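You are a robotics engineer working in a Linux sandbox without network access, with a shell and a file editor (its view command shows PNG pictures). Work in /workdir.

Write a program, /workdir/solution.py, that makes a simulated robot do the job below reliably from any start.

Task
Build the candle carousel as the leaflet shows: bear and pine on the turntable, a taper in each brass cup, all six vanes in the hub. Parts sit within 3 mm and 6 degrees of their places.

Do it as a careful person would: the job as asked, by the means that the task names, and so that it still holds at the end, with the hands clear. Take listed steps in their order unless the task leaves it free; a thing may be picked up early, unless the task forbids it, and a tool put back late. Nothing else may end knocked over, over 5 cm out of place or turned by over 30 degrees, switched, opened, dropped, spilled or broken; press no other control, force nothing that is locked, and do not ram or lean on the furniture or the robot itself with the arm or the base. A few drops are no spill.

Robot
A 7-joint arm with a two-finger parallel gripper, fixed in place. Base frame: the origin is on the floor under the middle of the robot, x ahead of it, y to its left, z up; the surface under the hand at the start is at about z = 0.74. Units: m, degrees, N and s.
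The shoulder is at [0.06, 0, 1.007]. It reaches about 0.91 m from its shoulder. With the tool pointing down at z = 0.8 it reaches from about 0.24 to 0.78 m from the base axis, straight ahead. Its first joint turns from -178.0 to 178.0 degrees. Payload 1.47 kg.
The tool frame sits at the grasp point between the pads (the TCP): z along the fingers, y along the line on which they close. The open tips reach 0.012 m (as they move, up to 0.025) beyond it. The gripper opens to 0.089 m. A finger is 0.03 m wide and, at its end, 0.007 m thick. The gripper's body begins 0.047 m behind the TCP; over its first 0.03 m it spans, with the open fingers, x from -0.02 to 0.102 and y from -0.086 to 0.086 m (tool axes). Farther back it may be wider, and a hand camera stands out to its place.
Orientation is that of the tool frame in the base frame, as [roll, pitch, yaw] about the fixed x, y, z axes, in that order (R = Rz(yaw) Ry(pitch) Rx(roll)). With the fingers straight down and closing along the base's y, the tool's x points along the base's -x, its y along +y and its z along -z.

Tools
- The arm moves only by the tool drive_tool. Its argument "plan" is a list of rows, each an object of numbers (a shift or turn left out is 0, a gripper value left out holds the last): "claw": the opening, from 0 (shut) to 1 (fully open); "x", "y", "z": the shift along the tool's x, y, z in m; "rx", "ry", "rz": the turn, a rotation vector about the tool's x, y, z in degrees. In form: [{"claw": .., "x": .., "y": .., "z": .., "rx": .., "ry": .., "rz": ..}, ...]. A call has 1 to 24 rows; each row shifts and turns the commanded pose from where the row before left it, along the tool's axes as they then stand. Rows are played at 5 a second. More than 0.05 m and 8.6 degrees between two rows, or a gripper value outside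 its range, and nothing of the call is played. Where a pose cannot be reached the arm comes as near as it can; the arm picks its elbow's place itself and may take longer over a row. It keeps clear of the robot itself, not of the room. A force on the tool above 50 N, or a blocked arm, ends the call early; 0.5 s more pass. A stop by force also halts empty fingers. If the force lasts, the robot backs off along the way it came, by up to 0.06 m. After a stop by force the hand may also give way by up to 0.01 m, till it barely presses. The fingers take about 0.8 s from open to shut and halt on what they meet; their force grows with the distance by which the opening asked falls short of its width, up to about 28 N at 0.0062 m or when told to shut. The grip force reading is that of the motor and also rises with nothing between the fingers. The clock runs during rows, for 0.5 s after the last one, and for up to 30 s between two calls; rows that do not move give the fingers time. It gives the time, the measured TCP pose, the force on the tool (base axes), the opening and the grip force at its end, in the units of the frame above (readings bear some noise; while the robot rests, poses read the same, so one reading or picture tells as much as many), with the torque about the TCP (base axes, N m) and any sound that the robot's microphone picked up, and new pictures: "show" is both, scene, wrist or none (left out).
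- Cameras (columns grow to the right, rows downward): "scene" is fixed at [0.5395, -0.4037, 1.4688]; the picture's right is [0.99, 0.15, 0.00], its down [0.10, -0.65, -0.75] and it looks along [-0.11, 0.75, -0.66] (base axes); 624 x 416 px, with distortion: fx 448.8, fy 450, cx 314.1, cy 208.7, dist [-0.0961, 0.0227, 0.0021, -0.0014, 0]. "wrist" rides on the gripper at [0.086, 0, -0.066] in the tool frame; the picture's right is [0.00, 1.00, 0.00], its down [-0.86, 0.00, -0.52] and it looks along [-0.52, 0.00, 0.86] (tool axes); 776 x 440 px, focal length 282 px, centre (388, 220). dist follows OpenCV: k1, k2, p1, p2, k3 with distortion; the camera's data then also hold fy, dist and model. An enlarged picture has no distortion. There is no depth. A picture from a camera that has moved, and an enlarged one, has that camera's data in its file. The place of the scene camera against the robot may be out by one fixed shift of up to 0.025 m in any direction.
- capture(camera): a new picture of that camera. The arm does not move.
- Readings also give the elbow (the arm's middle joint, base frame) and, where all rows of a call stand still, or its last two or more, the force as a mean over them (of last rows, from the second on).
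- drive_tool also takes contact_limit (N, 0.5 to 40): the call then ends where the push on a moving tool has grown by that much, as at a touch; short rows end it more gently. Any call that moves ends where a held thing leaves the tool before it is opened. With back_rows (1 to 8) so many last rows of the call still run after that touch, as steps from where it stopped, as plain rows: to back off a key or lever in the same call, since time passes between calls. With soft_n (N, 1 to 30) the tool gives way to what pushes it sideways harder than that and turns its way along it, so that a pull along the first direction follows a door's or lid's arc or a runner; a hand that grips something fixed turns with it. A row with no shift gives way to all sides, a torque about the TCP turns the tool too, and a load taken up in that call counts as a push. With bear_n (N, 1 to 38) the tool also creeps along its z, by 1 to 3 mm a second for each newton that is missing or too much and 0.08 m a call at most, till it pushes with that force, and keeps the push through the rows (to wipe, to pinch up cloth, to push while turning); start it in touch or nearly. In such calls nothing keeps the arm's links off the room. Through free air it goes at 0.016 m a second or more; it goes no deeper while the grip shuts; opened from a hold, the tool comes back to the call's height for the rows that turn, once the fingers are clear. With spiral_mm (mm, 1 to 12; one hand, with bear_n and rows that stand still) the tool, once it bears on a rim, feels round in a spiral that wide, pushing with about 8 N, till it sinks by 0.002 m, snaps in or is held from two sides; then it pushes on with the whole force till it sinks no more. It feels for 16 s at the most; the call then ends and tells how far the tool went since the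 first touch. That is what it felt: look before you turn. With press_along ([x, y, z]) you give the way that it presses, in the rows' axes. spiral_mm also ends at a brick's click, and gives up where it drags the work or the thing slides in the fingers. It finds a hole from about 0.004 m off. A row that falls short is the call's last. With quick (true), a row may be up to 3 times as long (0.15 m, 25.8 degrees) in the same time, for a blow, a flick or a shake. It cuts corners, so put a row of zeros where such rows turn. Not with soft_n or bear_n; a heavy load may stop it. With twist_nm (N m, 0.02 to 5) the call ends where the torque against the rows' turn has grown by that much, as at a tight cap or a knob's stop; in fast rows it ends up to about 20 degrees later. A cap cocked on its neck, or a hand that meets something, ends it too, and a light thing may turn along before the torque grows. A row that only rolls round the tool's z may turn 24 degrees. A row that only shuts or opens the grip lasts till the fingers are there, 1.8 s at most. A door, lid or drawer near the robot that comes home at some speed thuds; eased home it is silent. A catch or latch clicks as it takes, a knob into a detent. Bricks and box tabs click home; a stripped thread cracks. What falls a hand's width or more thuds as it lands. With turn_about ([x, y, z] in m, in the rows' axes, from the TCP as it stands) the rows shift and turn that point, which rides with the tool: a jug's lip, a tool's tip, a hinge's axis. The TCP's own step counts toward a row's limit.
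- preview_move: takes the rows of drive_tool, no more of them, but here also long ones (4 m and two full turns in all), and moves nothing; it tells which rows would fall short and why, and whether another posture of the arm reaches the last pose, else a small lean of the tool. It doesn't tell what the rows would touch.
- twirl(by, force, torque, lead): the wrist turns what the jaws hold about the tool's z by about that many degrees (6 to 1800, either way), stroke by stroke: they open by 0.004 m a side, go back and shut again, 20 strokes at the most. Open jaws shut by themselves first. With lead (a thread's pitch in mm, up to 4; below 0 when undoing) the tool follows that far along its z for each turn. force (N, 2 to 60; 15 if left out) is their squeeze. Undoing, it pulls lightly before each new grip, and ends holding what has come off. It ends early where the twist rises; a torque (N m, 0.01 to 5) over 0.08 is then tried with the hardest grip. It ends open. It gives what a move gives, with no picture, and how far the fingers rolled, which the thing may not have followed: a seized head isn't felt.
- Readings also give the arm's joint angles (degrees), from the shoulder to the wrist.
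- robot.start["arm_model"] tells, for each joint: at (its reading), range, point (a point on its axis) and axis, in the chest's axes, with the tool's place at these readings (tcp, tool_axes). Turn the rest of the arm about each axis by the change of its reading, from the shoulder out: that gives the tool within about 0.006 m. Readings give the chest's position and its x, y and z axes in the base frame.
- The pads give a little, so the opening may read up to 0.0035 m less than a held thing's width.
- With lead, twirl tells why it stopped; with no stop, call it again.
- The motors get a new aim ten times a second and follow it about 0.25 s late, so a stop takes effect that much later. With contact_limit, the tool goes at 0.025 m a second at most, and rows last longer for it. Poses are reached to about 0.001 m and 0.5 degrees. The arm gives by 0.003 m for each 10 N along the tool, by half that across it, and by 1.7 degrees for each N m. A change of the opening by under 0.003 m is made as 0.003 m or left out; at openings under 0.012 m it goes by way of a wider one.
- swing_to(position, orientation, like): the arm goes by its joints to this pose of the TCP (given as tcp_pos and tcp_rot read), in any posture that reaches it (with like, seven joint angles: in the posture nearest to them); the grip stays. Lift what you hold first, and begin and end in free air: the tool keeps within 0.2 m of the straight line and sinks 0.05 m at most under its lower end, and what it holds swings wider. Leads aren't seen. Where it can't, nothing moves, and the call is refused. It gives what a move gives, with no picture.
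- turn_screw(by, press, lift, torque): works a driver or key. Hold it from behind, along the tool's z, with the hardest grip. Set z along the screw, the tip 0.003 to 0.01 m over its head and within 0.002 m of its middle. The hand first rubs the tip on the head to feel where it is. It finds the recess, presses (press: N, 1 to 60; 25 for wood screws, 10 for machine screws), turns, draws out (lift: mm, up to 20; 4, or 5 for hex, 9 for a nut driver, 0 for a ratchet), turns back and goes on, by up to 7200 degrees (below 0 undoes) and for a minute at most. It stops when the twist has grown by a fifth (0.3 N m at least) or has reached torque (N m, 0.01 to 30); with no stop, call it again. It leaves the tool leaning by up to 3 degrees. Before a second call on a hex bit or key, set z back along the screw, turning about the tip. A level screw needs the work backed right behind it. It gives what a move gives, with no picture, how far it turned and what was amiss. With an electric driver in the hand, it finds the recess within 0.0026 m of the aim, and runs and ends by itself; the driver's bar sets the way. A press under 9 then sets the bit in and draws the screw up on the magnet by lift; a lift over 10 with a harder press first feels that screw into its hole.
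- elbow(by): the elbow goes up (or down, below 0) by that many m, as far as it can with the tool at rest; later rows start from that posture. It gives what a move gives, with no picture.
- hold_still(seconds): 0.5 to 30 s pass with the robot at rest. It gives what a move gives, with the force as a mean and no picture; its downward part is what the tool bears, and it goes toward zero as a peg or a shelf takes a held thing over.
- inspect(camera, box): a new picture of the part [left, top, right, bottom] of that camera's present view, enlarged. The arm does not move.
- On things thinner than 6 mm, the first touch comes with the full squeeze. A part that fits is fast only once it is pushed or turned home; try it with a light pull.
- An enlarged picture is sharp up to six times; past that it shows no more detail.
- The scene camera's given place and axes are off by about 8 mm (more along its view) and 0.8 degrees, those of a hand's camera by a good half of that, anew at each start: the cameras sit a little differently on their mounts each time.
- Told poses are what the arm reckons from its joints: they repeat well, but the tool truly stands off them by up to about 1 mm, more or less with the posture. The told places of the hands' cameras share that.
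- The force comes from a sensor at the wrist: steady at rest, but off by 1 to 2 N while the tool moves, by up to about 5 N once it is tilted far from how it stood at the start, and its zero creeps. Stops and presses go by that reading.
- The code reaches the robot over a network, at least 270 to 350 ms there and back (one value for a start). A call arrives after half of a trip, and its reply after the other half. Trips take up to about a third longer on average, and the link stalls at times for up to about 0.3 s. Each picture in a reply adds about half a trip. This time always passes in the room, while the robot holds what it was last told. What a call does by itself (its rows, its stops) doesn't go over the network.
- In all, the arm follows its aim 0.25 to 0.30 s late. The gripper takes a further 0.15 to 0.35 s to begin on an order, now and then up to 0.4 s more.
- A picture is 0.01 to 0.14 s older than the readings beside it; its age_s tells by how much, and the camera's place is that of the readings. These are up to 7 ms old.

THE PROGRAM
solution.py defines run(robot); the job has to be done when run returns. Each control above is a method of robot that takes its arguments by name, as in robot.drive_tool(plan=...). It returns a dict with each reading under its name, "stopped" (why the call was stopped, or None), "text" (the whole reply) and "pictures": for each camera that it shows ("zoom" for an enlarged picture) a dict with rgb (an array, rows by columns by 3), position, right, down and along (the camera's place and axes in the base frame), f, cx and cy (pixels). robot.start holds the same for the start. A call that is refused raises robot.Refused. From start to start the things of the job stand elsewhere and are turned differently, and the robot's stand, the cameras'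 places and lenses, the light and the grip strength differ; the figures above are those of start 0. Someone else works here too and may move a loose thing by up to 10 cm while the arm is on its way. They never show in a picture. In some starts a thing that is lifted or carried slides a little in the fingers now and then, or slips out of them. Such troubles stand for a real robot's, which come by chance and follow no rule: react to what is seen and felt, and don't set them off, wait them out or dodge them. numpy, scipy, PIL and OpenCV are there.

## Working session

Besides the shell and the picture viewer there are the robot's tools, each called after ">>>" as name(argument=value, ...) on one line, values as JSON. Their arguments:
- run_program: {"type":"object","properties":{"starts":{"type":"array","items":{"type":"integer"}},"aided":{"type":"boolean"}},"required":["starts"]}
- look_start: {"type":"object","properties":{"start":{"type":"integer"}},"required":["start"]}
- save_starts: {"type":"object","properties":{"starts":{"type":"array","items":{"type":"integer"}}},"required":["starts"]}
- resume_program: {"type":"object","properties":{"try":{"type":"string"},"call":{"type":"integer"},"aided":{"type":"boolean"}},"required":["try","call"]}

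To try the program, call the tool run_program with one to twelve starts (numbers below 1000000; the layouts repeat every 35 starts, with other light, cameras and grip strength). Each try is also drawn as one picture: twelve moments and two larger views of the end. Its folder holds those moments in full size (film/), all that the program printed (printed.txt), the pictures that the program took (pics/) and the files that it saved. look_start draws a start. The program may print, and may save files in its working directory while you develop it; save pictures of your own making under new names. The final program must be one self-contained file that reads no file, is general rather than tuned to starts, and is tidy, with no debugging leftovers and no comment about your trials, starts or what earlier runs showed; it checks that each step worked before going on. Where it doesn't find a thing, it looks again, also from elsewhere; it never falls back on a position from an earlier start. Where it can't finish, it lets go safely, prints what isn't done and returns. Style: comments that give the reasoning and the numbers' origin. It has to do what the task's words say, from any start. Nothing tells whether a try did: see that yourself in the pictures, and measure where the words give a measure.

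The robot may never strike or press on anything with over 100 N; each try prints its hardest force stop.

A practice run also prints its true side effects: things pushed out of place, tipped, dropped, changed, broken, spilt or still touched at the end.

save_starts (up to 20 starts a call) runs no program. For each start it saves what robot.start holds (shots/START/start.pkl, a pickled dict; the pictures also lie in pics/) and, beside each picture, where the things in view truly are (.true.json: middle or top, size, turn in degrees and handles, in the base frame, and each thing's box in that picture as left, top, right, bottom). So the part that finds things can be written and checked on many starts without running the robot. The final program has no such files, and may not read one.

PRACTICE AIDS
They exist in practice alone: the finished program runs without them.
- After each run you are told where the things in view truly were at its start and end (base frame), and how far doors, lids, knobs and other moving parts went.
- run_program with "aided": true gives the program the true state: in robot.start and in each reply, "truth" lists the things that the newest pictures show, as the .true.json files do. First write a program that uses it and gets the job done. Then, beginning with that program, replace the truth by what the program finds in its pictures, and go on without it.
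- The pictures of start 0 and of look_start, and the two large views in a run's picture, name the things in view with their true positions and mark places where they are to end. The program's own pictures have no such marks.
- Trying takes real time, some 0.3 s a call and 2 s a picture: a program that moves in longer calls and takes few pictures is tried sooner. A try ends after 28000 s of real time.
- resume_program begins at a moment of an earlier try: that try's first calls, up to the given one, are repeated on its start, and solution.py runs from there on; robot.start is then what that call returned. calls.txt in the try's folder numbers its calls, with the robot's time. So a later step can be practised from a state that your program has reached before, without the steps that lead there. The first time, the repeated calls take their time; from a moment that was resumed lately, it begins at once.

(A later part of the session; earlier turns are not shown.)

```bash
cd /workdir && ls src dev && wc -l src/*.py && cat src/70_planning.py
```

```text
dev:
_all.py
a.txt
a1.py
acc.py
at.py
b.txt
build.sh
c1.py
cal3.py
chaos.py
crook.py
crop.py
dragtest.py
dump1.pkl
dump11.pkl
dump12.pkl
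dump27.pkl
dump34.pkl
dump39.pkl
dump4.pkl
dump40.pkl
dump41.pkl
dump42.pkl
dump44.pkl
dump45.pkl
dump46.pkl
dump47.pkl
dump49.pkl
dump57.pkl
dump59.pkl
dump68.pkl
dump71.pkl
dump72.pkl
dump73.pkl
dump75.pkl
dump76.pkl
dump77.pkl
dump78.pkl
dump8.pkl
dump9.pkl
e1.py
e2.py
e3.py
e4.py
e5.py
ed.py
f1.py
f2.py
g1.pkl
g1.py
g2.py
geo.py
h1.py
h2.py
h3.py
h3_0.pkl
h3_1.pkl
h3_2.pkl
h3_3.pkl
h3_4.pkl
h3_5.pkl
h3_6.pkl
h3_7.pkl
h3_8.pkl
h4.py
h5.py
h5_bear0.pkl
h5_bear1.pkl
h5_bear2.pkl
h5_bear3.pkl
h5_bear4.pkl
h5_hub0.pkl
h5_hub1.pkl
h5_hub2.pkl
h5_hub3.pkl
h5_hub4.pkl
h5_pine0.pkl
h5_pine1.pkl
h5_pine2.pkl
h5_pine3.pkl
h5_pine4.pkl
h5_taper0.pkl
h5_taper1.pkl
h5_taper2.pkl
h5_taper3.pkl
h5_taper4.pkl
h5_turntable0.pkl
h5_turntable1.pkl
h5_turntable2.pkl
h5_turntable3.pkl
h5_turntable4.pkl
h6.py
h7.py
h8.py
held.pkl
kin0.py
lay.py
lg.sh
lib.py
m0.jpg
m1.jpg
m2.jpg
mk1.npy
mk1.py
mk2.py
mk3.py
mk_scenes.py
mont.py
ov.py
py
q5.py
q6.py
r1.py
r2.py
r3.py
r4.py
r5.py
r6.py
rb.py
refine.py
reg.py
resume.py
s0.txt
s1.txt
scenes.pkl
show.py
show.sh
sim.py
slides.py
sm.sh
spy.py
src_019
src_020
src_021
src_022
src_023
src_025
src_027
src_028
t1.py
t2.py
t3.py
t4.py
t5.py
t6.py
t7.py
t8.py
t9.py
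th.py
v.jpg
v1.jpg
v2.jpg
v3.jpg
w1.py
w2.py
xlib.py
yaw1.py

src:
00_head.py
10_geometry.py
20_shape.py
30_kit.py
40_arm.py
50_vision.py
60_scene.py
70_planning.py
80_lookout.py
90_builder.py
    24 src/00_head.py
    67 src/10_geometry.py
   172 src/20_shape.py
   173 src/30_kit.py
   235 src/40_arm.py
   548 src/50_vision.py
   451 src/60_scene.py
   615 src/70_planning.py
   244 src/80_lookout.py
   331 src/90_builder.py
  2860 total


# ---------------------------------------------------------------------------
# Grasps, and room for the hand
# ---------------------------------------------------------------------------

GAP = 4 * MM        # between an open pad and the part: the looks are good to about 1 mm
STANDOFF = 45 * MM  # how far the hand stands back from a grasp, along its fingers
DETOUR = 8          # the cost of putting a part down and taking it anew; a roomy plan costs 1 or 2
# Added to the hand's boxes when planning; the fingers are measured closely, the body roughly.
PADDING = MM * np.array([0, 0.5, 1.5, 2, 2, 2, 5, 6, 6, 6, 10])[:, None, None] * [[-1], [1]]

# tool is the tool's pose in the part's frame, and hold the same once the pads have shut; a grasp
# that is not firm only serves to move a part to where it can be taken better.
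Grasp = collections.namedtuple("Grasp", "tool hold width cost firm")
DOWNWARD = rot("x", 180)
FLANKS = {BEAR: (-2, 0, 33), PINE: (0, 0, 34)}  # the middle of each figure's flat sides (mm)


def padded_boxes(opening):
    boxes = hand_boxes(opening)
    return np.where(boxes == 0, 0, boxes + PADDING)


def pinches(centre, frames, width, pitches, depths, sides=(0,), cost=0.0, firm=True):
    """Grasps that close along each frame's y on a point of the part (mm).

    The fingers come along the frame's z, pitched about y. depths tell how far their tips go
    past the point, the best first, and sides how far it lies off the middle of the pads.
    """
    for frame, pitch, depth, side in itertools.product(frames, pitches, depths, sides):
        tool = (shift(*np.array(centre) * MM) @ frame @ rot("y", pitch)
                @ shift(side * MM, 0, depth * MM - fingertip(width * MM)))
        yield Grasp(tool, tool, width * MM, cost + 0.08 * (depths[0] - depth) + 0.04 * abs(side), firm)


def both_ways(frame=DOWNWARD):
    return [frame, frame @ rot("z", 180)]


def fan(*angles):
    return sorted({sign * angle for angle in angles for sign in (1, -1)}, key=abs)


def vane_grasps():
    rolls = fan(0, 8, 16, 24, 32, 44, 56, 66, 80, 90, 100, 120, 135, 150, 165) + [180]
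    # With the peg towards the camera, it and its socket are seen as it goes in.
    for frame, cost in zip(both_ways(), (2.5, 0.0)):
        for roll, x in itertools.product(rolls, (20, 24, 14)):
            # The pads turn the shank flat from 10 degrees off; beyond, it jams on its corners.
            width = np.abs(rot("x", roll)[1, 1:3]) @ (7.8, 12)
            askew = np.sqrt(abs(wrap(roll, 90)) / 4) + 1.5 * (abs(roll) > 45) + abs(20 - x) / 30
            for grasp in pinches((x, 0, 6), [rot("x", roll) @ frame], width, fan(0, 8, 16, 28, 42),
                                 (3.5, 2, 0.5), cost=cost + askew, firm=abs(roll) < 10):
                yield grasp._replace(hold=rolled(-roll * grasp.firm) @ grasp.tool)
    yield from pinches((0, 0, -7.5), both_ways(rot("z", 90)), 8, fan(0, 20, 40, 60), (5, 2),
                       (0, 7, -7), cost=3, firm=False)


def squared(tool, opening):
    """The hold on a vane's shank once the pads have shut. The opening tells whether they have turned
    it flat on its sides (7.8 mm) or on its top and bottom (11.7 mm)."""
    roll = wrap(np.degrees(np.arctan2(tool[2, 1], tool[1, 1])), 180)
    if opening < 8.5 * MM:
        return rolled(-roll) @ tool
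    return rolled(np.copysign(90, roll) - roll) @ tool if opening < 12.2 * MM and abs(roll) > 50 else tool


def upright_grasps(kind):
    around, sides = [spin @ DOWNWARD for spin in spins(20, 360)], (0, 7, -7)
    if kind is TURNTABLE:
        yield from pinches((0, 0, 143), around, 10, fan(0, 15, 30, 45), (6.5, 3), sides)
        yield from pinches((0, 0, 95), around, 18, fan(50, 65, 80), (10,), cost=1)
    elif kind in (BEAR, PINE):
        yield from pinches(FLANKS[kind], both_ways(), 8, fan(0, 15, 30, 40, 50, 60), (10, 5), sides)
        # Far out the fingers have to lean outward, whichever way the figure faces.
        yield from (grasp._replace(cost=grasp.cost + 6) for grasp in fallen_grasps(kind))
    elif kind is TAPER:
        yield from pinches((0, 0, 60), around, 18, fan(0, 15, 30, 45, 60), (10, 5))
    else:
        yield from pinches((0, 0, 10), around, 56.4, fan(0, 15, 30, 45, 55, 65), (7, 3), sides)


def fallen_grasps(kind):
    """Grasps about whose closing line a fallen part can be turned up again; a figure is taken by
    its widest points, or by its flanks if it stands on edge. So near the table, tilted pads can only
    use a corner."""
    around = [spin @ DOWNWARD for spin in spins(15, 360)]
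    edgewise = both_ways(rot("z", 90) @ DOWNWARD)
    centre, frames, width = {TURNTABLE: ((0, 0, 80), around, 18), TAPER: ((0, 0, 60), around, 18),
                             BEAR: ((3.7, 0, 29), edgewise, 45.6), PINE: ((0, 0, 18.5), edgewise, 38),
                             HUB: ((0, 0, 9), around, 56.4)}[kind]
    pitches = fan(*range(30, 181 if kind in (HUB, BEAR) else 106, 15))
    yield from pinches(centre, frames, width, pitches, (6, 2), (0, 10, -10), firm=kind is TAPER)
    if kind is TAPER:
        # It rolls till it meets something, which may leave only one of its ends free.
        for height in (12, 36, 70):
            yield from pinches((0, 0, height), around, 18, fan(70, 90, 110), (6, 2), (0, 10, -10), 1, False)
    if kind in (BEAR, PINE):
        yield from pinches(FLANKS[kind], both_ways(), 8, pitches, (8, 3), (0, 10, -10), firm=False)
        # Lying crosswise far out, it can only be fetched nearer, by the rim of its foot.
        rim = [frame for roll in fan(90) for frame in both_ways(rot("x", roll))]
        yield from pinches((0, 0, 5), rim, 10, fan(0, 15, 30, 45), (-6, -8), (0, 8, -8), 4, firm=False)


def opened(grasp):
    return grasp.width + 2 * GAP


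def hover_over(tool):
    """Where the hand waits for a last look: back along its fingers, and above the part."""
    return shift(z=0.02) @ tool @ shift(z=-STANDOFF)


def raised(rise, outward):
    """A shift up a part's way: straight for the 30 mm near its seat, and from there 25 mm outward,
    which keeps the hand off the turntable's shaft and collar."""
    return shift(*(rise * UP + outward * np.clip((rise - 0.03) / 2, 0, 0.025)))


@functools.lru_cache(None)
def grasps_of(kind, fallen=False):
    """The grasps in which the hand meets the part with its pads alone."""
    def blindness(grasp):
        """From 0 to 1 as the camera sees less than a fifth of the part's lowest 12 mm."""
        foot = some(kind.shape.cloud[kind.shape.cloud[:, 2] < kind.nose[2] + 12 * MM], 80)
        bodies = [(kind.shape, np.eye(4)), (hand_shape(round(grasp.width / MM)), grasp.tool)]
        return max(0, 1 - 5 * (~hidden(foot, (grasp.tool @ MOUNT)[:3, 3], bodies)).mean())

    def fits(grasp):
        points = apply(inv(grasp.tool), kind.shape.cloud)
        points = points[points[:, 2] < 0.03]
        return (box_clearance(hand_boxes(grasp.width + 2.4 * MM), points).min() > 0.6 * MM
                and box_clearance(padded_boxes(opened(grasp))[2:], points).min() > 2 * MM)
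    grasps = vane_grasps() if kind is VANE else fallen_grasps(kind) if fallen else upright_grasps(kind)
    return [grasp._replace(cost=grasp.cost + (4 * blindness(grasp) if grasp.firm else 0))
            for grasp in grasps if fits(grasp)]


def tightness(room):
    """The cost of having so little room; under 1 mm is too little."""
    return 6 * max(0, 1 - room / (6 * MM)) ** 2 if room >= MM else np.inf


def over_table(grasps, T):
    """For a part at T: the grasps that leave the hand room above the table, and what that costs."""
    lows = [apply(T @ grasp.tool, box_corners(padded_boxes(opened(grasp))))[..., 2].min() for grasp in grasps]
    return [(grasp, tightness(low - TABLE)) for grasp, low in zip(grasps, lows) if low - TABLE >= MM]


def landings(kind, grasp):
    """The best ways to set a part so held on a level surface: (cost, side, pose over the origin).

    Its usual side is best. To keep the hand off the surface, the part may be let go leaning
    so far that it still falls onto that side, or from up to 12 mm."""
    hand, ways = apply(grasp.tool, box_corners(padded_boxes(opened(grasp))).reshape(-1, 3)), []
    for (side, rest), angle in itertools.product(enumerate(kind.rests), range(0, kind.slack + 1, 9)):
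        T = pose(turn(unit(np.cross((rest @ grasp.tool)[:3, 2], -UP)) * np.radians(angle))) @ rest
        lowest, upward = (apply(T, kind.shape.corners)[:, 2].min(), (T @ grasp.tool)[2, 2])
        drop = max(0, lowest - apply(T, hand)[:, 2].min() + 3 * MM)
        if drop < 12 * MM:
            cost = 2 * DETOUR * kind.flips[side] + angle / 15 + drop / (3 * MM) + 2 * (1 + upward)
            ways.append((cost, side, shift(*-apply(T, kind.shape.centre)[:2], drop - lowest) @ T))
    return sorted(ways, key=lambda way: way[0])[:2]


class Space:
    """The room that the table and the things on it leave; never told as more than 40 mm.
    `swept` is the same less all that the hub's vanes may spin through."""

    def __init__(self, scene, *but, disc=()):
        clouds = [thing.cloud for thing in scene.things if thing not in but]
        self.cloud = np.vstack([*clouds, *disc, scene.strangers, [(0, 0, 0)]])
        self.tree = cKDTree(self.cloud)
        self.swept = Space(scene, *but, disc=scene.disc()) if not disc and scene.disc() else self

    def for_hand(self, tool, opening):
        boxes, room = padded_boxes(opening), 0.04
        points = (self.cloud - tool[:3, 3]) @ tool[:3, :3]
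        points = points[(points[:, 2] < 0.07) & (np.abs(points[:, 1]) < 0.13)
                        & (np.abs(points[:, 0] - 0.03) < 0.13)]
        # A thinned cloud narrows the search down to the points that can be the nearest.
        for stride, slack in ((16, 0.012), (1, 0)):
            if len(points):
                distance = box_clearance(boxes, points[::stride])
                room = min(room, distance.min())
                points = points[np.repeat(distance < room + slack + 0.02, stride)[:len(points)]]
        return min(room, apply(tool, box_corners(boxes))[..., 2].min() - TABLE)

    def for_points(self, points, radius=0.0):
        distance = self.tree.query(points, distance_upper_bound=radius + 0.04)[0].min()
        return min(distance - radius, points[:, 2].min() - radius - TABLE, 0.04)

    def for_grasp(self, tool, grasp, rise, outward):
        """The least room as the open hand comes or goes along its fingers, and as the shut one
        comes from above or goes up."""
        moves = [(tool @ shift(z=-back), opened(grasp)) for back in (0, 0.012, 0.027, STANDOFF)]
        moves += [(hover_over(tool), opened(grasp))]
        moves += [(raised(up, outward) @ tool, grasp.width) for up in np.arange(0, rise + 0.01, 0.018)]
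        room = 1.0
        for T, opening in moves:
            room = min(room, self.for_hand(T, opening))
            if room < MM:
                break
        return room

    def roofs(self, tool, grasp):
        """Whether anything may come to bar the straight way up from a grasp."""
        return any(self.swept.for_hand(shift(z=up) @ hover_over(tool), grasp.width) < 5 * MM
                   for up in (0, 0.06, 0.12))


# ---------------------------------------------------------------------------
# Choosing grasps, view points and ways
# ---------------------------------------------------------------------------

def posture_cost(joints, room):
    """Low for postures well within the joints' ranges, with elbow and forearm upright."""
    cost = 3 * np.clip(1 - room / 20, 0, 1) ** 2 + 0.3 * (joints[:, 2] ** 2 + joints[:, 4] ** 2)
    return np.where(room < 3, np.inf, cost)


def cheapest(costs, extra, patience):
    """The index for which costs + extra(index) is least, or None, and that sum. extra is never
    below 0 and takes long to work out, so the search ends once little is left to gain."""
    choice, least = None, np.inf
    for count, index in enumerate(np.argsort(costs)[:patience]):
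        if costs[index] + count / 200 >= least:
            break
        total = costs[index] + extra(index)
        if total < least:
            choice, least = index, total
    return choice, least


def lift_height(part):
    """Enough to draw a part out of whatever holds it, and to clear the low things around."""
    return 0.04 + part.kind.entry * (not part.standing)


# Where a part is to go: its pose, how far above that the way down has to be free, what the
# choice costs and, unless it is the bare table: the (parent, seat), the part's spin in the seat,
# and the direction away from the shaft.
Goal = collections.namedtuple("Goal", "pose rise cost home spin outward", defaults=(None, None, 0))
Plan = collections.namedtuple("Plan", "cost grasp goal")
NO_PLAN = Plan(np.inf, None, None)
# How far (m) the farthest point of hand or load moves for a radian of each joint.
SWEEP = np.array([0.75, 0.75, 0.5, 0.55, 0.3, 0.35, 0.15])


class Planner:
    def __init__(self, arm, scene):
        self.arm, self.chain, self.scene = arm, arm.chain, scene
        self.shunned = []  # tool poses at which something went wrong
        self.jams = []     # (place, direction) of pushes that were blocked

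    @contextlib.contextmanager
< truncated lines 440-548 >
...):
        """Places well within the table, at an easy reach and far from other things."""
        cloud = Space(self.scene, part).swept.cloud
        x, y = np.meshgrid(*2 * [np.arange(-0.7, 0.7, 0.02)])
        reach, places = np.hypot(x, y).ravel(), np.c_[x.ravel(), y.ravel()] + self.chain.shoulder[:2]
        free = np.minimum(cKDTree(cloud[:, :2]).query(places)[0], -beyond(self.scene.outline, places))
        free -= np.linalg.norm((part.kind.shape.corners - part.kind.shape.centre)[:, :2], axis=1).max()
        worth = np.minimum(free, 0.07) - 2 * (reach - 0.45) ** 2
        worth[(free < 0.02) | (reach < 0.3) | (reach > 0.68)] = -np.inf
        spots = []
        while len(spots) < count and worth.max() > -np.inf:
            spots.append((places[worth.argmax()], 20 * (0.07 - worth.max())))
            worth[np.linalg.norm(places - spots[-1][0], axis=1) < 0.08] = -np.inf
        return spots

    def table_spots(self, part, side):
        """(frame, cost) on the bare table. Best are those that leave a part on this side turned so
        that the arm can take it on from there: to its seat, or else to a better side."""
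        kind, rest = part.kind, part.kind.rests[side]
        rest = shift(*-apply(rest, kind.shape.centre)[:2]) @ rest
        grasps = [grasp._replace(cost=grasp.cost + cost)
                  for grasp, cost in over_table(grasps_of(kind, side > 0), shift(z=TABLE) @ rest)]
        if side:
            onward = min(grasps, key=lambda grasp: grasp.cost + (landings(kind, grasp) or [(99,)])[0][0])
        else:
            seats = self.seat_goals(kind)
            onward = self.transfer(part, [(grasp, seats) for grasp in grasps if grasp.firm], held=True).grasp
        spots = [(shift(*place, TABLE) @ spin, cost) for place, cost in self.free_spots(part)
                 for spin in spins(30, 360)]
        onward, space = onward or grasps[0], Space(self.scene, part)
        tools = np.reshape([frame @ rest @ onward.tool for frame, _ in spots], (-1, 4, 4))
        later = [min(cost + self.station_cost(space, tool, joints, onward, 0.05), 10)
                 for tool, joints, cost in zip(tools, *self.postures(tools))]
        # To put it back as it lies would gain nothing.
        return [(frame, cost + min(more - min(later), 8) + 8 * alike(kind, frame @ rest, part.pose, 0.03, 20))
                for (frame, cost), more in zip(spots, later)]

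    def table_goals(self, part, grasp, spots):
        ways = landings(part.kind, grasp)
        if part is self.arm.load:
            # As a last resort it is put down as it hangs, with the fingers just clear of the table.
            hand = apply(self.arm.pose, box_corners(padded_boxes(opened(grasp))))
            lowest = min(hand[..., 2].min() - 3 * MM, part.corners[:, 2].min())
            ways.append((40, 0, shift(*-part.centre[:2], -lowest) @ part.pose))
        return [Goal(frame @ T, 0.05, cost + spot_cost)
                for cost, side, T in ways for frame, spot_cost in spots(side)]

    def strokes(self, part):
        """Shifts along the table that bring a part into the open and run it into nothing, the best
        first. Open is 30 mm from other things, away from the carousel and the table's edges."""
        space, points = Space(self.scene, part), some(part.cloud, 200)

        def crowding(offset):
            centre = part.centre + offset
            return (np.clip(1 - space.tree.query(points + offset)[0] / 0.03, 0, 1).mean()
                    + 5 * max(0, 0.19 - np.linalg.norm((centre - self.scene.one(BASE).centre)[:2]))
                    + 5 * max(0, beyond(self.scene.outline, centre) + 0.06)
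                    + 5 * max(0, abs(self.bearing(centre)[1] - 0.5) - 0.2))

        def depth(offset):
            return max(0, *(-shape.clearance(apply(inv(T), points + offset)).min()
                            for shape, T in self.scene.bodies(part)))

        def cost(offset):
            # A round part that lies would roll away from a push across its axis.
            rolling = abs(np.cross(part.pose[:3, 2], unit(offset))[2]) * (part.kind in (TAPER, HUB))
            jammed = sum(np.linalg.norm(place - part.centre) < 0.02 and direction @ unit(offset) > 0.8
                         for place, direction in self.jams)
            return crowding(offset) + np.linalg.norm(offset) + rolling + jammed

        offsets = [offset for length in (0.03, 0.055, 0.08) for offset in level(circle(length, 72), 0)]
        present, leeway = crowding(0), depth(0) + 1.5 * MM
        for offset in sorted(offsets, key=cost):
            if crowding(offset) < present and all(depth(share * offset) < leeway
                                                  for share in (1, 0.75, 0.5, 0.3, 0.15)):
                yield offset

    def push_start(self, part, stroke):
        """A tool pose with the shut fingertips just behind a part, in line with its centre of mass and
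        with room all along the stroke; None if there is none."""
        space, points, boxes = Space(self.scene, part), some(part.cloud, 300), hand_boxes(0)
        middle, ahead = apply(part.pose, part.kind.shape.mass_centre)[:2], unit(stroke)
        leans = [spin @ rot("y", tilt) @ inv(spin) for spin in spins(45, 360) for tilt in (20, 40)]
        tools, awkward = [], []
        for leaning, spin, height in itertools.product([np.eye(4), *leans], spins(45, 360), (4, 9, 15)):
            T = leaning @ rot("z", np.degrees(np.arctan2(ahead[1], ahead[0]))) @ spin @ DOWNWARD
            tips = apply(T, box_corners(boxes[:1]).reshape(-1, 3))
            lowest = tips[tips[:, 2] < tips[:, 2].min() + 2 * MM].mean(0)
            tools.append(shift(*np.r_[middle, points[:, 2].min() + height * MM] - lowest) @ T)
            # Low down and with a flat side of the tips, the push is least likely to tip or turn it.
            awkward.append(lean(leaning) / 20 + height / 10 + abs(wrap(heading(spin), 90)) / 45)

        @functools.lru_cache(None)
        def backed(index):
            """The pose drawn back till it is 5 mm clear of the part, if it meets the part at all."""
            poses = [shift(*-back * ahead) @ tools[index] for back in np.arange(0.12, 0, -3 * MM)]
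            rooms = np.array([box_clearance(boxes[:3], apply(inv(T), points)).min() for T in poses])
            near = np.argmax(rooms < 5 * MM)
            return poses[near - 1] if near and rooms[near:near + 5].min() < -MM else None

        def extra(index):
            if backed(index) is None:
                return np.inf
            way = [shift(*share * stroke + up * UP) @ backed(index) for share, up
                   in ((0, 0), (0.25, 0), (0.5, 0), (0.75, 0), (1, 0), (0, 0.025), (0, 0.05), (1, 0.05))]
            room = min(space.for_hand(T, 0) for T in way)
            if room < MM:
                return np.inf
            postures, reach = self.reach(way, way[0])
            if space.for_points(self.chain.link_spheres(postures).reshape(-1, 3), 0.06) < 0.01:
                return np.inf
            return tightness(room) / 2 + posture_cost(postures, reach).max()

        index, _ = cheapest(self.postures(np.array(tools))[1] + awkward, extra, len(tools))
        return None if index is None else backed(index)

    def view_point(self, points, things, distance, earlier, turned=False):
        """A tool pose from which the camera sees the points (of these things) from
        a new side or, with turned, with the hand turned anew."""
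        centre, tools, sights = (points.min(0) + points.max(0)) / 2, [], []
        rays = unit(np.array([(0, 0, 1), (0, -0.4, 1), (0.45, -0.2, 1), (-0.45, -0.2, 1)]))
        for yaw, tilt, ray, back in itertools.product(range(-150, 151, 30), (-10, 10, 30, 50), rays,
                                                      (distance, distance + 0.08)):
            T = pointing_down(self.bearing(centre)[0] + yaw, tilt)
            sights.append((T @ MOUNT)[:3, :3] @ ray)
            tools.append(shift(*(centre - back * sights[-1] - (T @ MOUNT)[:3, 3])) @ T)
        tools, sights = np.array(tools), np.array(sights)
        joints, costs = self.postures(tools)
        costs += 0.3 * np.abs(joints - self.arm.joints).max(1) + 2.5 * (1 + sights[:, 2])
        costs[1::2] += 1
        for view in earlier:
            apart = np.arccos(np.clip(sights @ unit(centre - view.camera[:3, 3]), -1, 1))
            costs += 3 * np.clip(1 - apart / np.radians(40), 0, 1)
            costs += 4 * turned * np.clip(tools[:, :3, 0] @ view.tool[:3, 0], 0, 1)
        space, bodies, load = Space(self.scene).swept, self.scene.bodies(*things), self.arm.load
        probes, hand = some(points, 30), hand_shape(round(self.arm.opening / MM))

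        def extra(index):
            tool = tools[index]
            if self.room_at(space, joints[index:index + 1])[0] < 0.035:
                return np.inf
            own = [(hand, tool)] + ([(load.kind.shape, tool @ load.local)] if load else [])
            return 4 * hidden(probes, (tool @ MOUNT)[:3, 3], bodies + own).mean()

        index, _ = cheapest(costs, extra, 300)
        if index is None:
            raise Setback("there is no place to look from")
        return tools[index]

    def room_at(self, space, joints):
        """The room for hand, forearm and load in each posture."""
        rooms, load = [], self.arm.load
        for tool, links in zip(self.chain.forward(joints)[0], self.chain.link_spheres(joints)):
            rooms.append(min(space.for_hand(tool, self.arm.opening), space.for_points(links, 0.06)))
            if load:
                points = apply(tool @ load.local, some(load.kind.shape.cloud, 300))
                rooms[-1] = min(rooms[-1], space.for_points(points))
        return np.array(rooms)

    def above(self, joints, height, aside=(0, 0)):
        """A posture with the tool shifted aside and raised to that height, if it is lower: nearly so
        where the reach allows that, else by leaning the whole arm back at the shoulder."""
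        tool = shift(*aside) @ self.chain.forward(joints[None])[0][0]
        if height < tool[2, 3] + 0.01:
            return []
        outward = unit((tool[:3, 3] - self.chain.shoulder) * (1, 1, 0))
        found, room = self.chain.inverse([shift(*(out * outward + (height - tool[2, 3]) * UP)) @ tool
                                          for out in (0, -0.03, 0.03, -0.06, 0.06)], joints)
        leaning = np.tile(joints, (60, 1))
        leaning[:, 1] = np.linspace(joints[1], self.chain.limits[1, 0], 60)
        leaning = leaning[self.chain.forward(leaning)[0][:, 2, 3] > height]
        return [*found[room > 1], *leaning][:1]

    def safe_height(self, start, end):
        """The tool's height for passing over all that someone might have pushed into its way."""
        track, load = self.chain.forward(np.linspace(start, end, 12))[0], self.arm.load
        own = box_corners(hand_boxes(self.arm.opening)).reshape(-1, 3)
        own = np.r_[own, apply(load.local, load.kind.shape.corners)] if load else own
        # Within 0.2 m of the track: 0.1 for the push and 0.1 for the hand.
        near = cKDTree(track[:, :2, 3])
        tops = [thing.corners[:, 2].max() for thing in self.scene.things
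                if thing.kind is not LEAFLET and near.query(thing.corners[:, :2])[0].min() < 0.2]
        return max(tops, default=TABLE) - (track[:, 2, :3] @ own.T).min() + 0.025

    def squeeze(self, way, space):
        """From 0 where a way keeps the room wanted, 30 mm and less near its ends, to 1 where it
        keeps only half of that."""
        steps = np.vstack([way[0]] + [np.linspace(a, b, 2 + int((np.abs(b - a) * SWEEP).max() / 0.02))[1:]
                                      for a, b in zip(way, way[1:])])
        track, rooms = self.chain.forward(steps)[0][:, :3, 3], self.room_at(space, steps)
        away, ends = np.linalg.norm(track[:, None] - track[[0, -1]], axis=2), rooms[[0, -1]]
        wanted = np.minimum((ends - 0.3 * np.abs(ends) + 0.1 * away).min(1), 0.03)
        return max(0, ((wanted - rooms) / (np.maximum(wanted / 2, 0) + MM)).max())

    def roomiest(self, ways, space):
        """The first of these ways that has its room, else the least squeezed, else None. If that
        can be, it also keeps clear of wherever the hub's vanes may spin."""
        best, least = None, np.inf
        for way in ways:
            squeeze = self.squeeze(way, space)
            if squeeze < 1 and space.swept is not space:
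                squeeze = (squeeze + min(self.squeeze(way, space.swept), 1)) / 2
            if squeeze < min(least, 1):
                best, least = way, squeeze
            if least < 0.05:
                break
        return best

    def ways_up(self, joints, height):
        """Ways from a posture to that height: straight up, or first aside from under the carousel."""
        tool, edges = self.chain.forward(joints[None])[0][0], self.scene.outline
        # A part that slips bounces by about half of its fall, so it rises to 0.15 m within the table.
        too_near = np.clip(edges @ (*tool[:2, 3], 1) + 0.15, 0, 0.12) if self.arm.load else np.zeros(4)
        if too_near.any():
            yield [joints, *self.above(joints, height, -too_near @ edges[:, :2])]
        yield [joints, *self.above(joints, height)]
        for base in self.scene.all(BASE):
            away = unit((tool[:3, 3] - base.centre) * (1, 1, 0))
            aside = [shift(*apply(rot("z", angle), length * away)) @ tool
                     for length in (0.05, 0.1, 0.15) for angle in fan(0, 55)]
            steps, room = self.chain.inverse(aside, joints)
            yield from ([joints, step, *self.above(step, height)] for step in steps[room > 1])

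    def route(self, joints):
        """Postures to swing through: the lowest way up, over and down that is safe. Low, since a part
        that slips falls least."""
        space = Space(self.scene)

        def over(height):
            up, down = (self.roomiest(self.ways_up(end, height), space) or [end]
                        for end in (self.arm.joints, joints))
            return up + down[::-1]

        safe = self.safe_height(self.arm.joints, joints)
        way = self.roomiest((over(safe + more) for more in (0, 0.05, 0.1, 0.16, 0.24, -0.06, -0.12)), space)
        if way is None:
            raise Setback("there is no free way for the arm")
        return [q for a, b in zip(way, way[1:]) for q in self.chain.swings(a, b)]

    def reach(self, tools, station=None):
        """Postures for tool poses and their room; near a station, in the posture planned for it."""
        return self.chain.inverse(tools, None if station is None else self.chain.inverse(station)[0])

    def travel(self, goal, station=None):
        (joints,), (room,) = self.reach(goal, station)
        if room < 0:
            raise Setback("the place is out of reach")
        for q in self.route(joints)[:-1]:
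            self.arm.swing(self.chain.forward(q[None])[0][0], q)
        self.arm.swing(goal, joints)
```

```bash
cd /workdir && sed -n 240,375p src/70_planning.py
```

```text
# Where a part is to go: its pose, how far above that the way down has to be free, what the
# choice costs and, unless it is the bare table: the (parent, seat), the part's spin in the seat,
# and the direction away from the shaft.
Goal = collections.namedtuple("Goal", "pose rise cost home spin outward", defaults=(None, None, 0))
Plan = collections.namedtuple("Plan", "cost grasp goal")
NO_PLAN = Plan(np.inf, None, None)
# How far (m) the farthest point of hand or load moves for a radian of each joint.
SWEEP = np.array([0.75, 0.75, 0.5, 0.55, 0.3, 0.35, 0.15])


class Planner:
    def __init__(self, arm, scene):
        self.arm, self.chain, self.scene = arm, arm.chain, scene
        self.shunned = []  # tool poses at which something went wrong
        self.jams = []     # (place, direction) of pushes that were blocked

    @contextlib.contextmanager
    def attempt(self, tool):
        """If what is done at this tool pose meets a setback, later plans prefer other poses."""
        try:
            yield
        except Setback:
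            self.shunned.append(tool)
            raise

    def bearing(self, point):
        """Azimuth and distance of a point from the shoulder."""
        x, y = point[:2] - self.chain.shoulder[:2]
        return np.degrees(np.arctan2(y, x)), np.hypot(x, y)

    def postures(self, tools):
        """Joints and costs for tool poses; fingers that point up or into the table are out."""
        joints, costs = np.zeros((len(tools), 7)), np.full(len(tools), np.inf)
        worth = (tools[:, 2, 2] < -0.1) & (tools[:, 2, 3] > TABLE - 0.02)
        if worth.any():
            joints[worth], room = self.chain.inverse(tools[worth])
            costs[worth] = posture_cost(joints[worth], room) + 0.5 * (1 + tools[worth, 2, 2])
        for T in self.shunned:
            # Within 30 mm and 25 degrees; a turn's matrix has the trace 1 + 2 cos(angle).
            costs += 3 * ((np.linalg.norm(tools[:, :3, 3] - T[:3, 3], axis=1) < 0.03)
                          & ((tools[:, :3, :3] * T[:3, :3]).sum((1, 2)) > 2.81))
        return joints, costs

    def station_cost(self, space, tool, joints, grasp, rise, outward=0):
        """The cost of tight room around a grasp, and of the reach to the ends of its ways."""
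        room = space.for_grasp(tool, grasp, rise, outward)
        if room < MM or space.for_points(self.chain.link_spheres(joints[None])[0], 0.06) < 0.01:
            return np.inf
        ends = [hover_over(tool)] + [raised(min(rise, up), outward) @ tool for up in (0.07, 0.11, 0.15)]
        costs = posture_cost(*self.chain.inverse(ends, joints))
        # Higher than 70 mm, the arm can go by its joints if it must.
        return tightness(room) + 0.5 * max(*costs[:2], min(costs.max(), 8)) + 10 * space.roofs(tool, grasp)

    def transfer(self, part, choices, most=None, held=False):
        """The best of these (grasp, goals) to take the part with, and its best goal; only the `most`
        that promise best are tried. For a part that is held, only the goal's side counts."""
        space, grasps = Space(self.scene, part), [grasp for grasp, _ in choices]
        costs, held = np.array([grasp.cost for grasp in grasps]), held or part is self.arm.load
        if grasps and not held:
            taking, cost = self.postures(part.pose @ np.array([grasp.tool for grasp in grasps]))
            costs = costs + cost

        @functools.lru_cache(None)
        def take_cost(k):
            return 0 if held else self.station_cost(space, part.pose @ grasps[k].tool, taking[k],
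                                                    grasps[k], lift_height(part))

        promise = costs + [min((goal.cost for goal in goals), default=np.inf) for _, goals in choices]
        tried = (k for k in np.argsort(promise)
                 if promise[k] < np.inf and not (most and take_cost(k) == np.inf))
        pairs = [(k, goal) for k in itertools.islice(tried, most) for goal in choices[k][1]]
        if not pairs:
            return NO_PLAN
        puts = np.array([goal.pose @ (grasps[k].hold if goal.home else grasps[k].tool) for k, goal in pairs])
        putting, cost = self.postures(puts)

        def extra(index):
            k, goal = pairs[index]
            if take_cost(k) == np.inf:
                return np.inf
            return take_cost(k) + self.station_cost(space, puts[index], putting[index], grasps[k],
                                                    goal.rise, goal.outward)

        index, cost = cheapest(cost + [costs[k] + goal.cost for k, goal in pairs], extra, 6000)
        return NO_PLAN if index is None else Plan(cost, grasps[pairs[index][0]], pairs[index][1])

    def plan(self, part, to_seat=True):
        """Straight to a seat if that goes well, else to a place where the part is easier to take."""
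        if part is self.arm.load:
            grasps = [Grasp(inv(part.local), inv(part.local), self.arm.opening, 0, part.firm)]
        else:
            grasps = [grasp for grasp, _ in over_table(grasps_of(part.kind, lean(part.pose) > 45), part.pose)]
            if part.kind is VANE and self.scene.host(part):
                # Pads that turn the shank flat would wedge the peg in its hole.
                grasps = [grasp for grasp in grasps if abs(grasp.tool[2, 1]) < 0.05]
        seats = self.seat_goals(part.kind) if to_seat else []
        direct = self.transfer(part, [(grasp, seats) for grasp in grasps if grasp.firm])
        if direct.cost < DETOUR:
            return direct
        spots = functools.lru_cache(None)(lambda side: self.table_spots(part, side))
        relay = self.transfer(part, [(grasp, self.table_goals(part, grasp, spots)) for grasp in grasps], 80)
        return direct if direct.cost < relay.cost + DETOUR else relay._replace(cost=relay.cost + DETOUR)

    def seat_goals(self, kind):
        """The places that the next part of this kind may take, in each turn that it may have."""
        homes, base = self.scene.open_seats(kind), self.scene.one(BASE)
        if kind is VANE:
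            # As in the leaflet: every other socket first, so that the hub stays in balance.
            threes = [[home for home in homes if any(home[1] is seat for seat in SOCKETS[k::2])]
                      for k in (0, 1)]
            homes = next((three for three in threes if 0 < len(three) < 3), homes)
        top = max(thing.corners[:, 2].max() for thing in self.scene.family(base))
        step, goals = 30 if kind in (TURNTABLE, TAPER) else kind.period, []
        for (parent, seat), spin in itertools.product(homes, spins(step, 360)):
            askew = wrap(heading(spin), 180) * (kind is TURNTABLE)
            if kind in PLAY:
                # With its rings to the arm's left and right, the turntable offers both alike; turned
                # so, the hub has no socket straight away from the arm, where the wrist's range ends.
                spin = rot("z", self.bearing(base.centre)[0] + 90 - heading(parent.pose)) @ spin
            T = parent.pose @ seat @ spin
            rise = max(top - apply(T, kind.nose)[2], kind.entry) + 0.025
            outward = unit((T - parent.pose)[:3, 3] * (1, 1, 0)) * (kind in (BEAR, PINE, TAPER))
            goals.append(Goal(T, rise, (askew / 40) ** 2, (parent, seat), spin, outward))
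        return goals

    def free_spots(self, part, count=4):
        """Places well within the table, at an easy reach and far from other things."""
        cloud = Space(self.scene, part).swept.cloud
        x, y = np.meshgrid(*2 * [np.arange(-0.7, 0.7, 0.02)])
        reach, places = np.hypot(x, y).ravel(), np.c_[x.ravel(), y.ravel()] + self.chain.shoulder[:2]
        free = np.minimum(cKDTree(cloud[:, :2]).query(places)[0], -beyond(self.scene.outline, places))
        free -= np.linalg.norm((part.kind.shape.corners - part.kind.shape.centre)[:, :2], axis=1).max()
        worth = np.minimum(free, 0.07) - 2 * (reach - 0.45) ** 2
        worth[(free < 0.02) | (reach < 0.3) | (reach > 0.68)] = -np.inf
        spots = []
```

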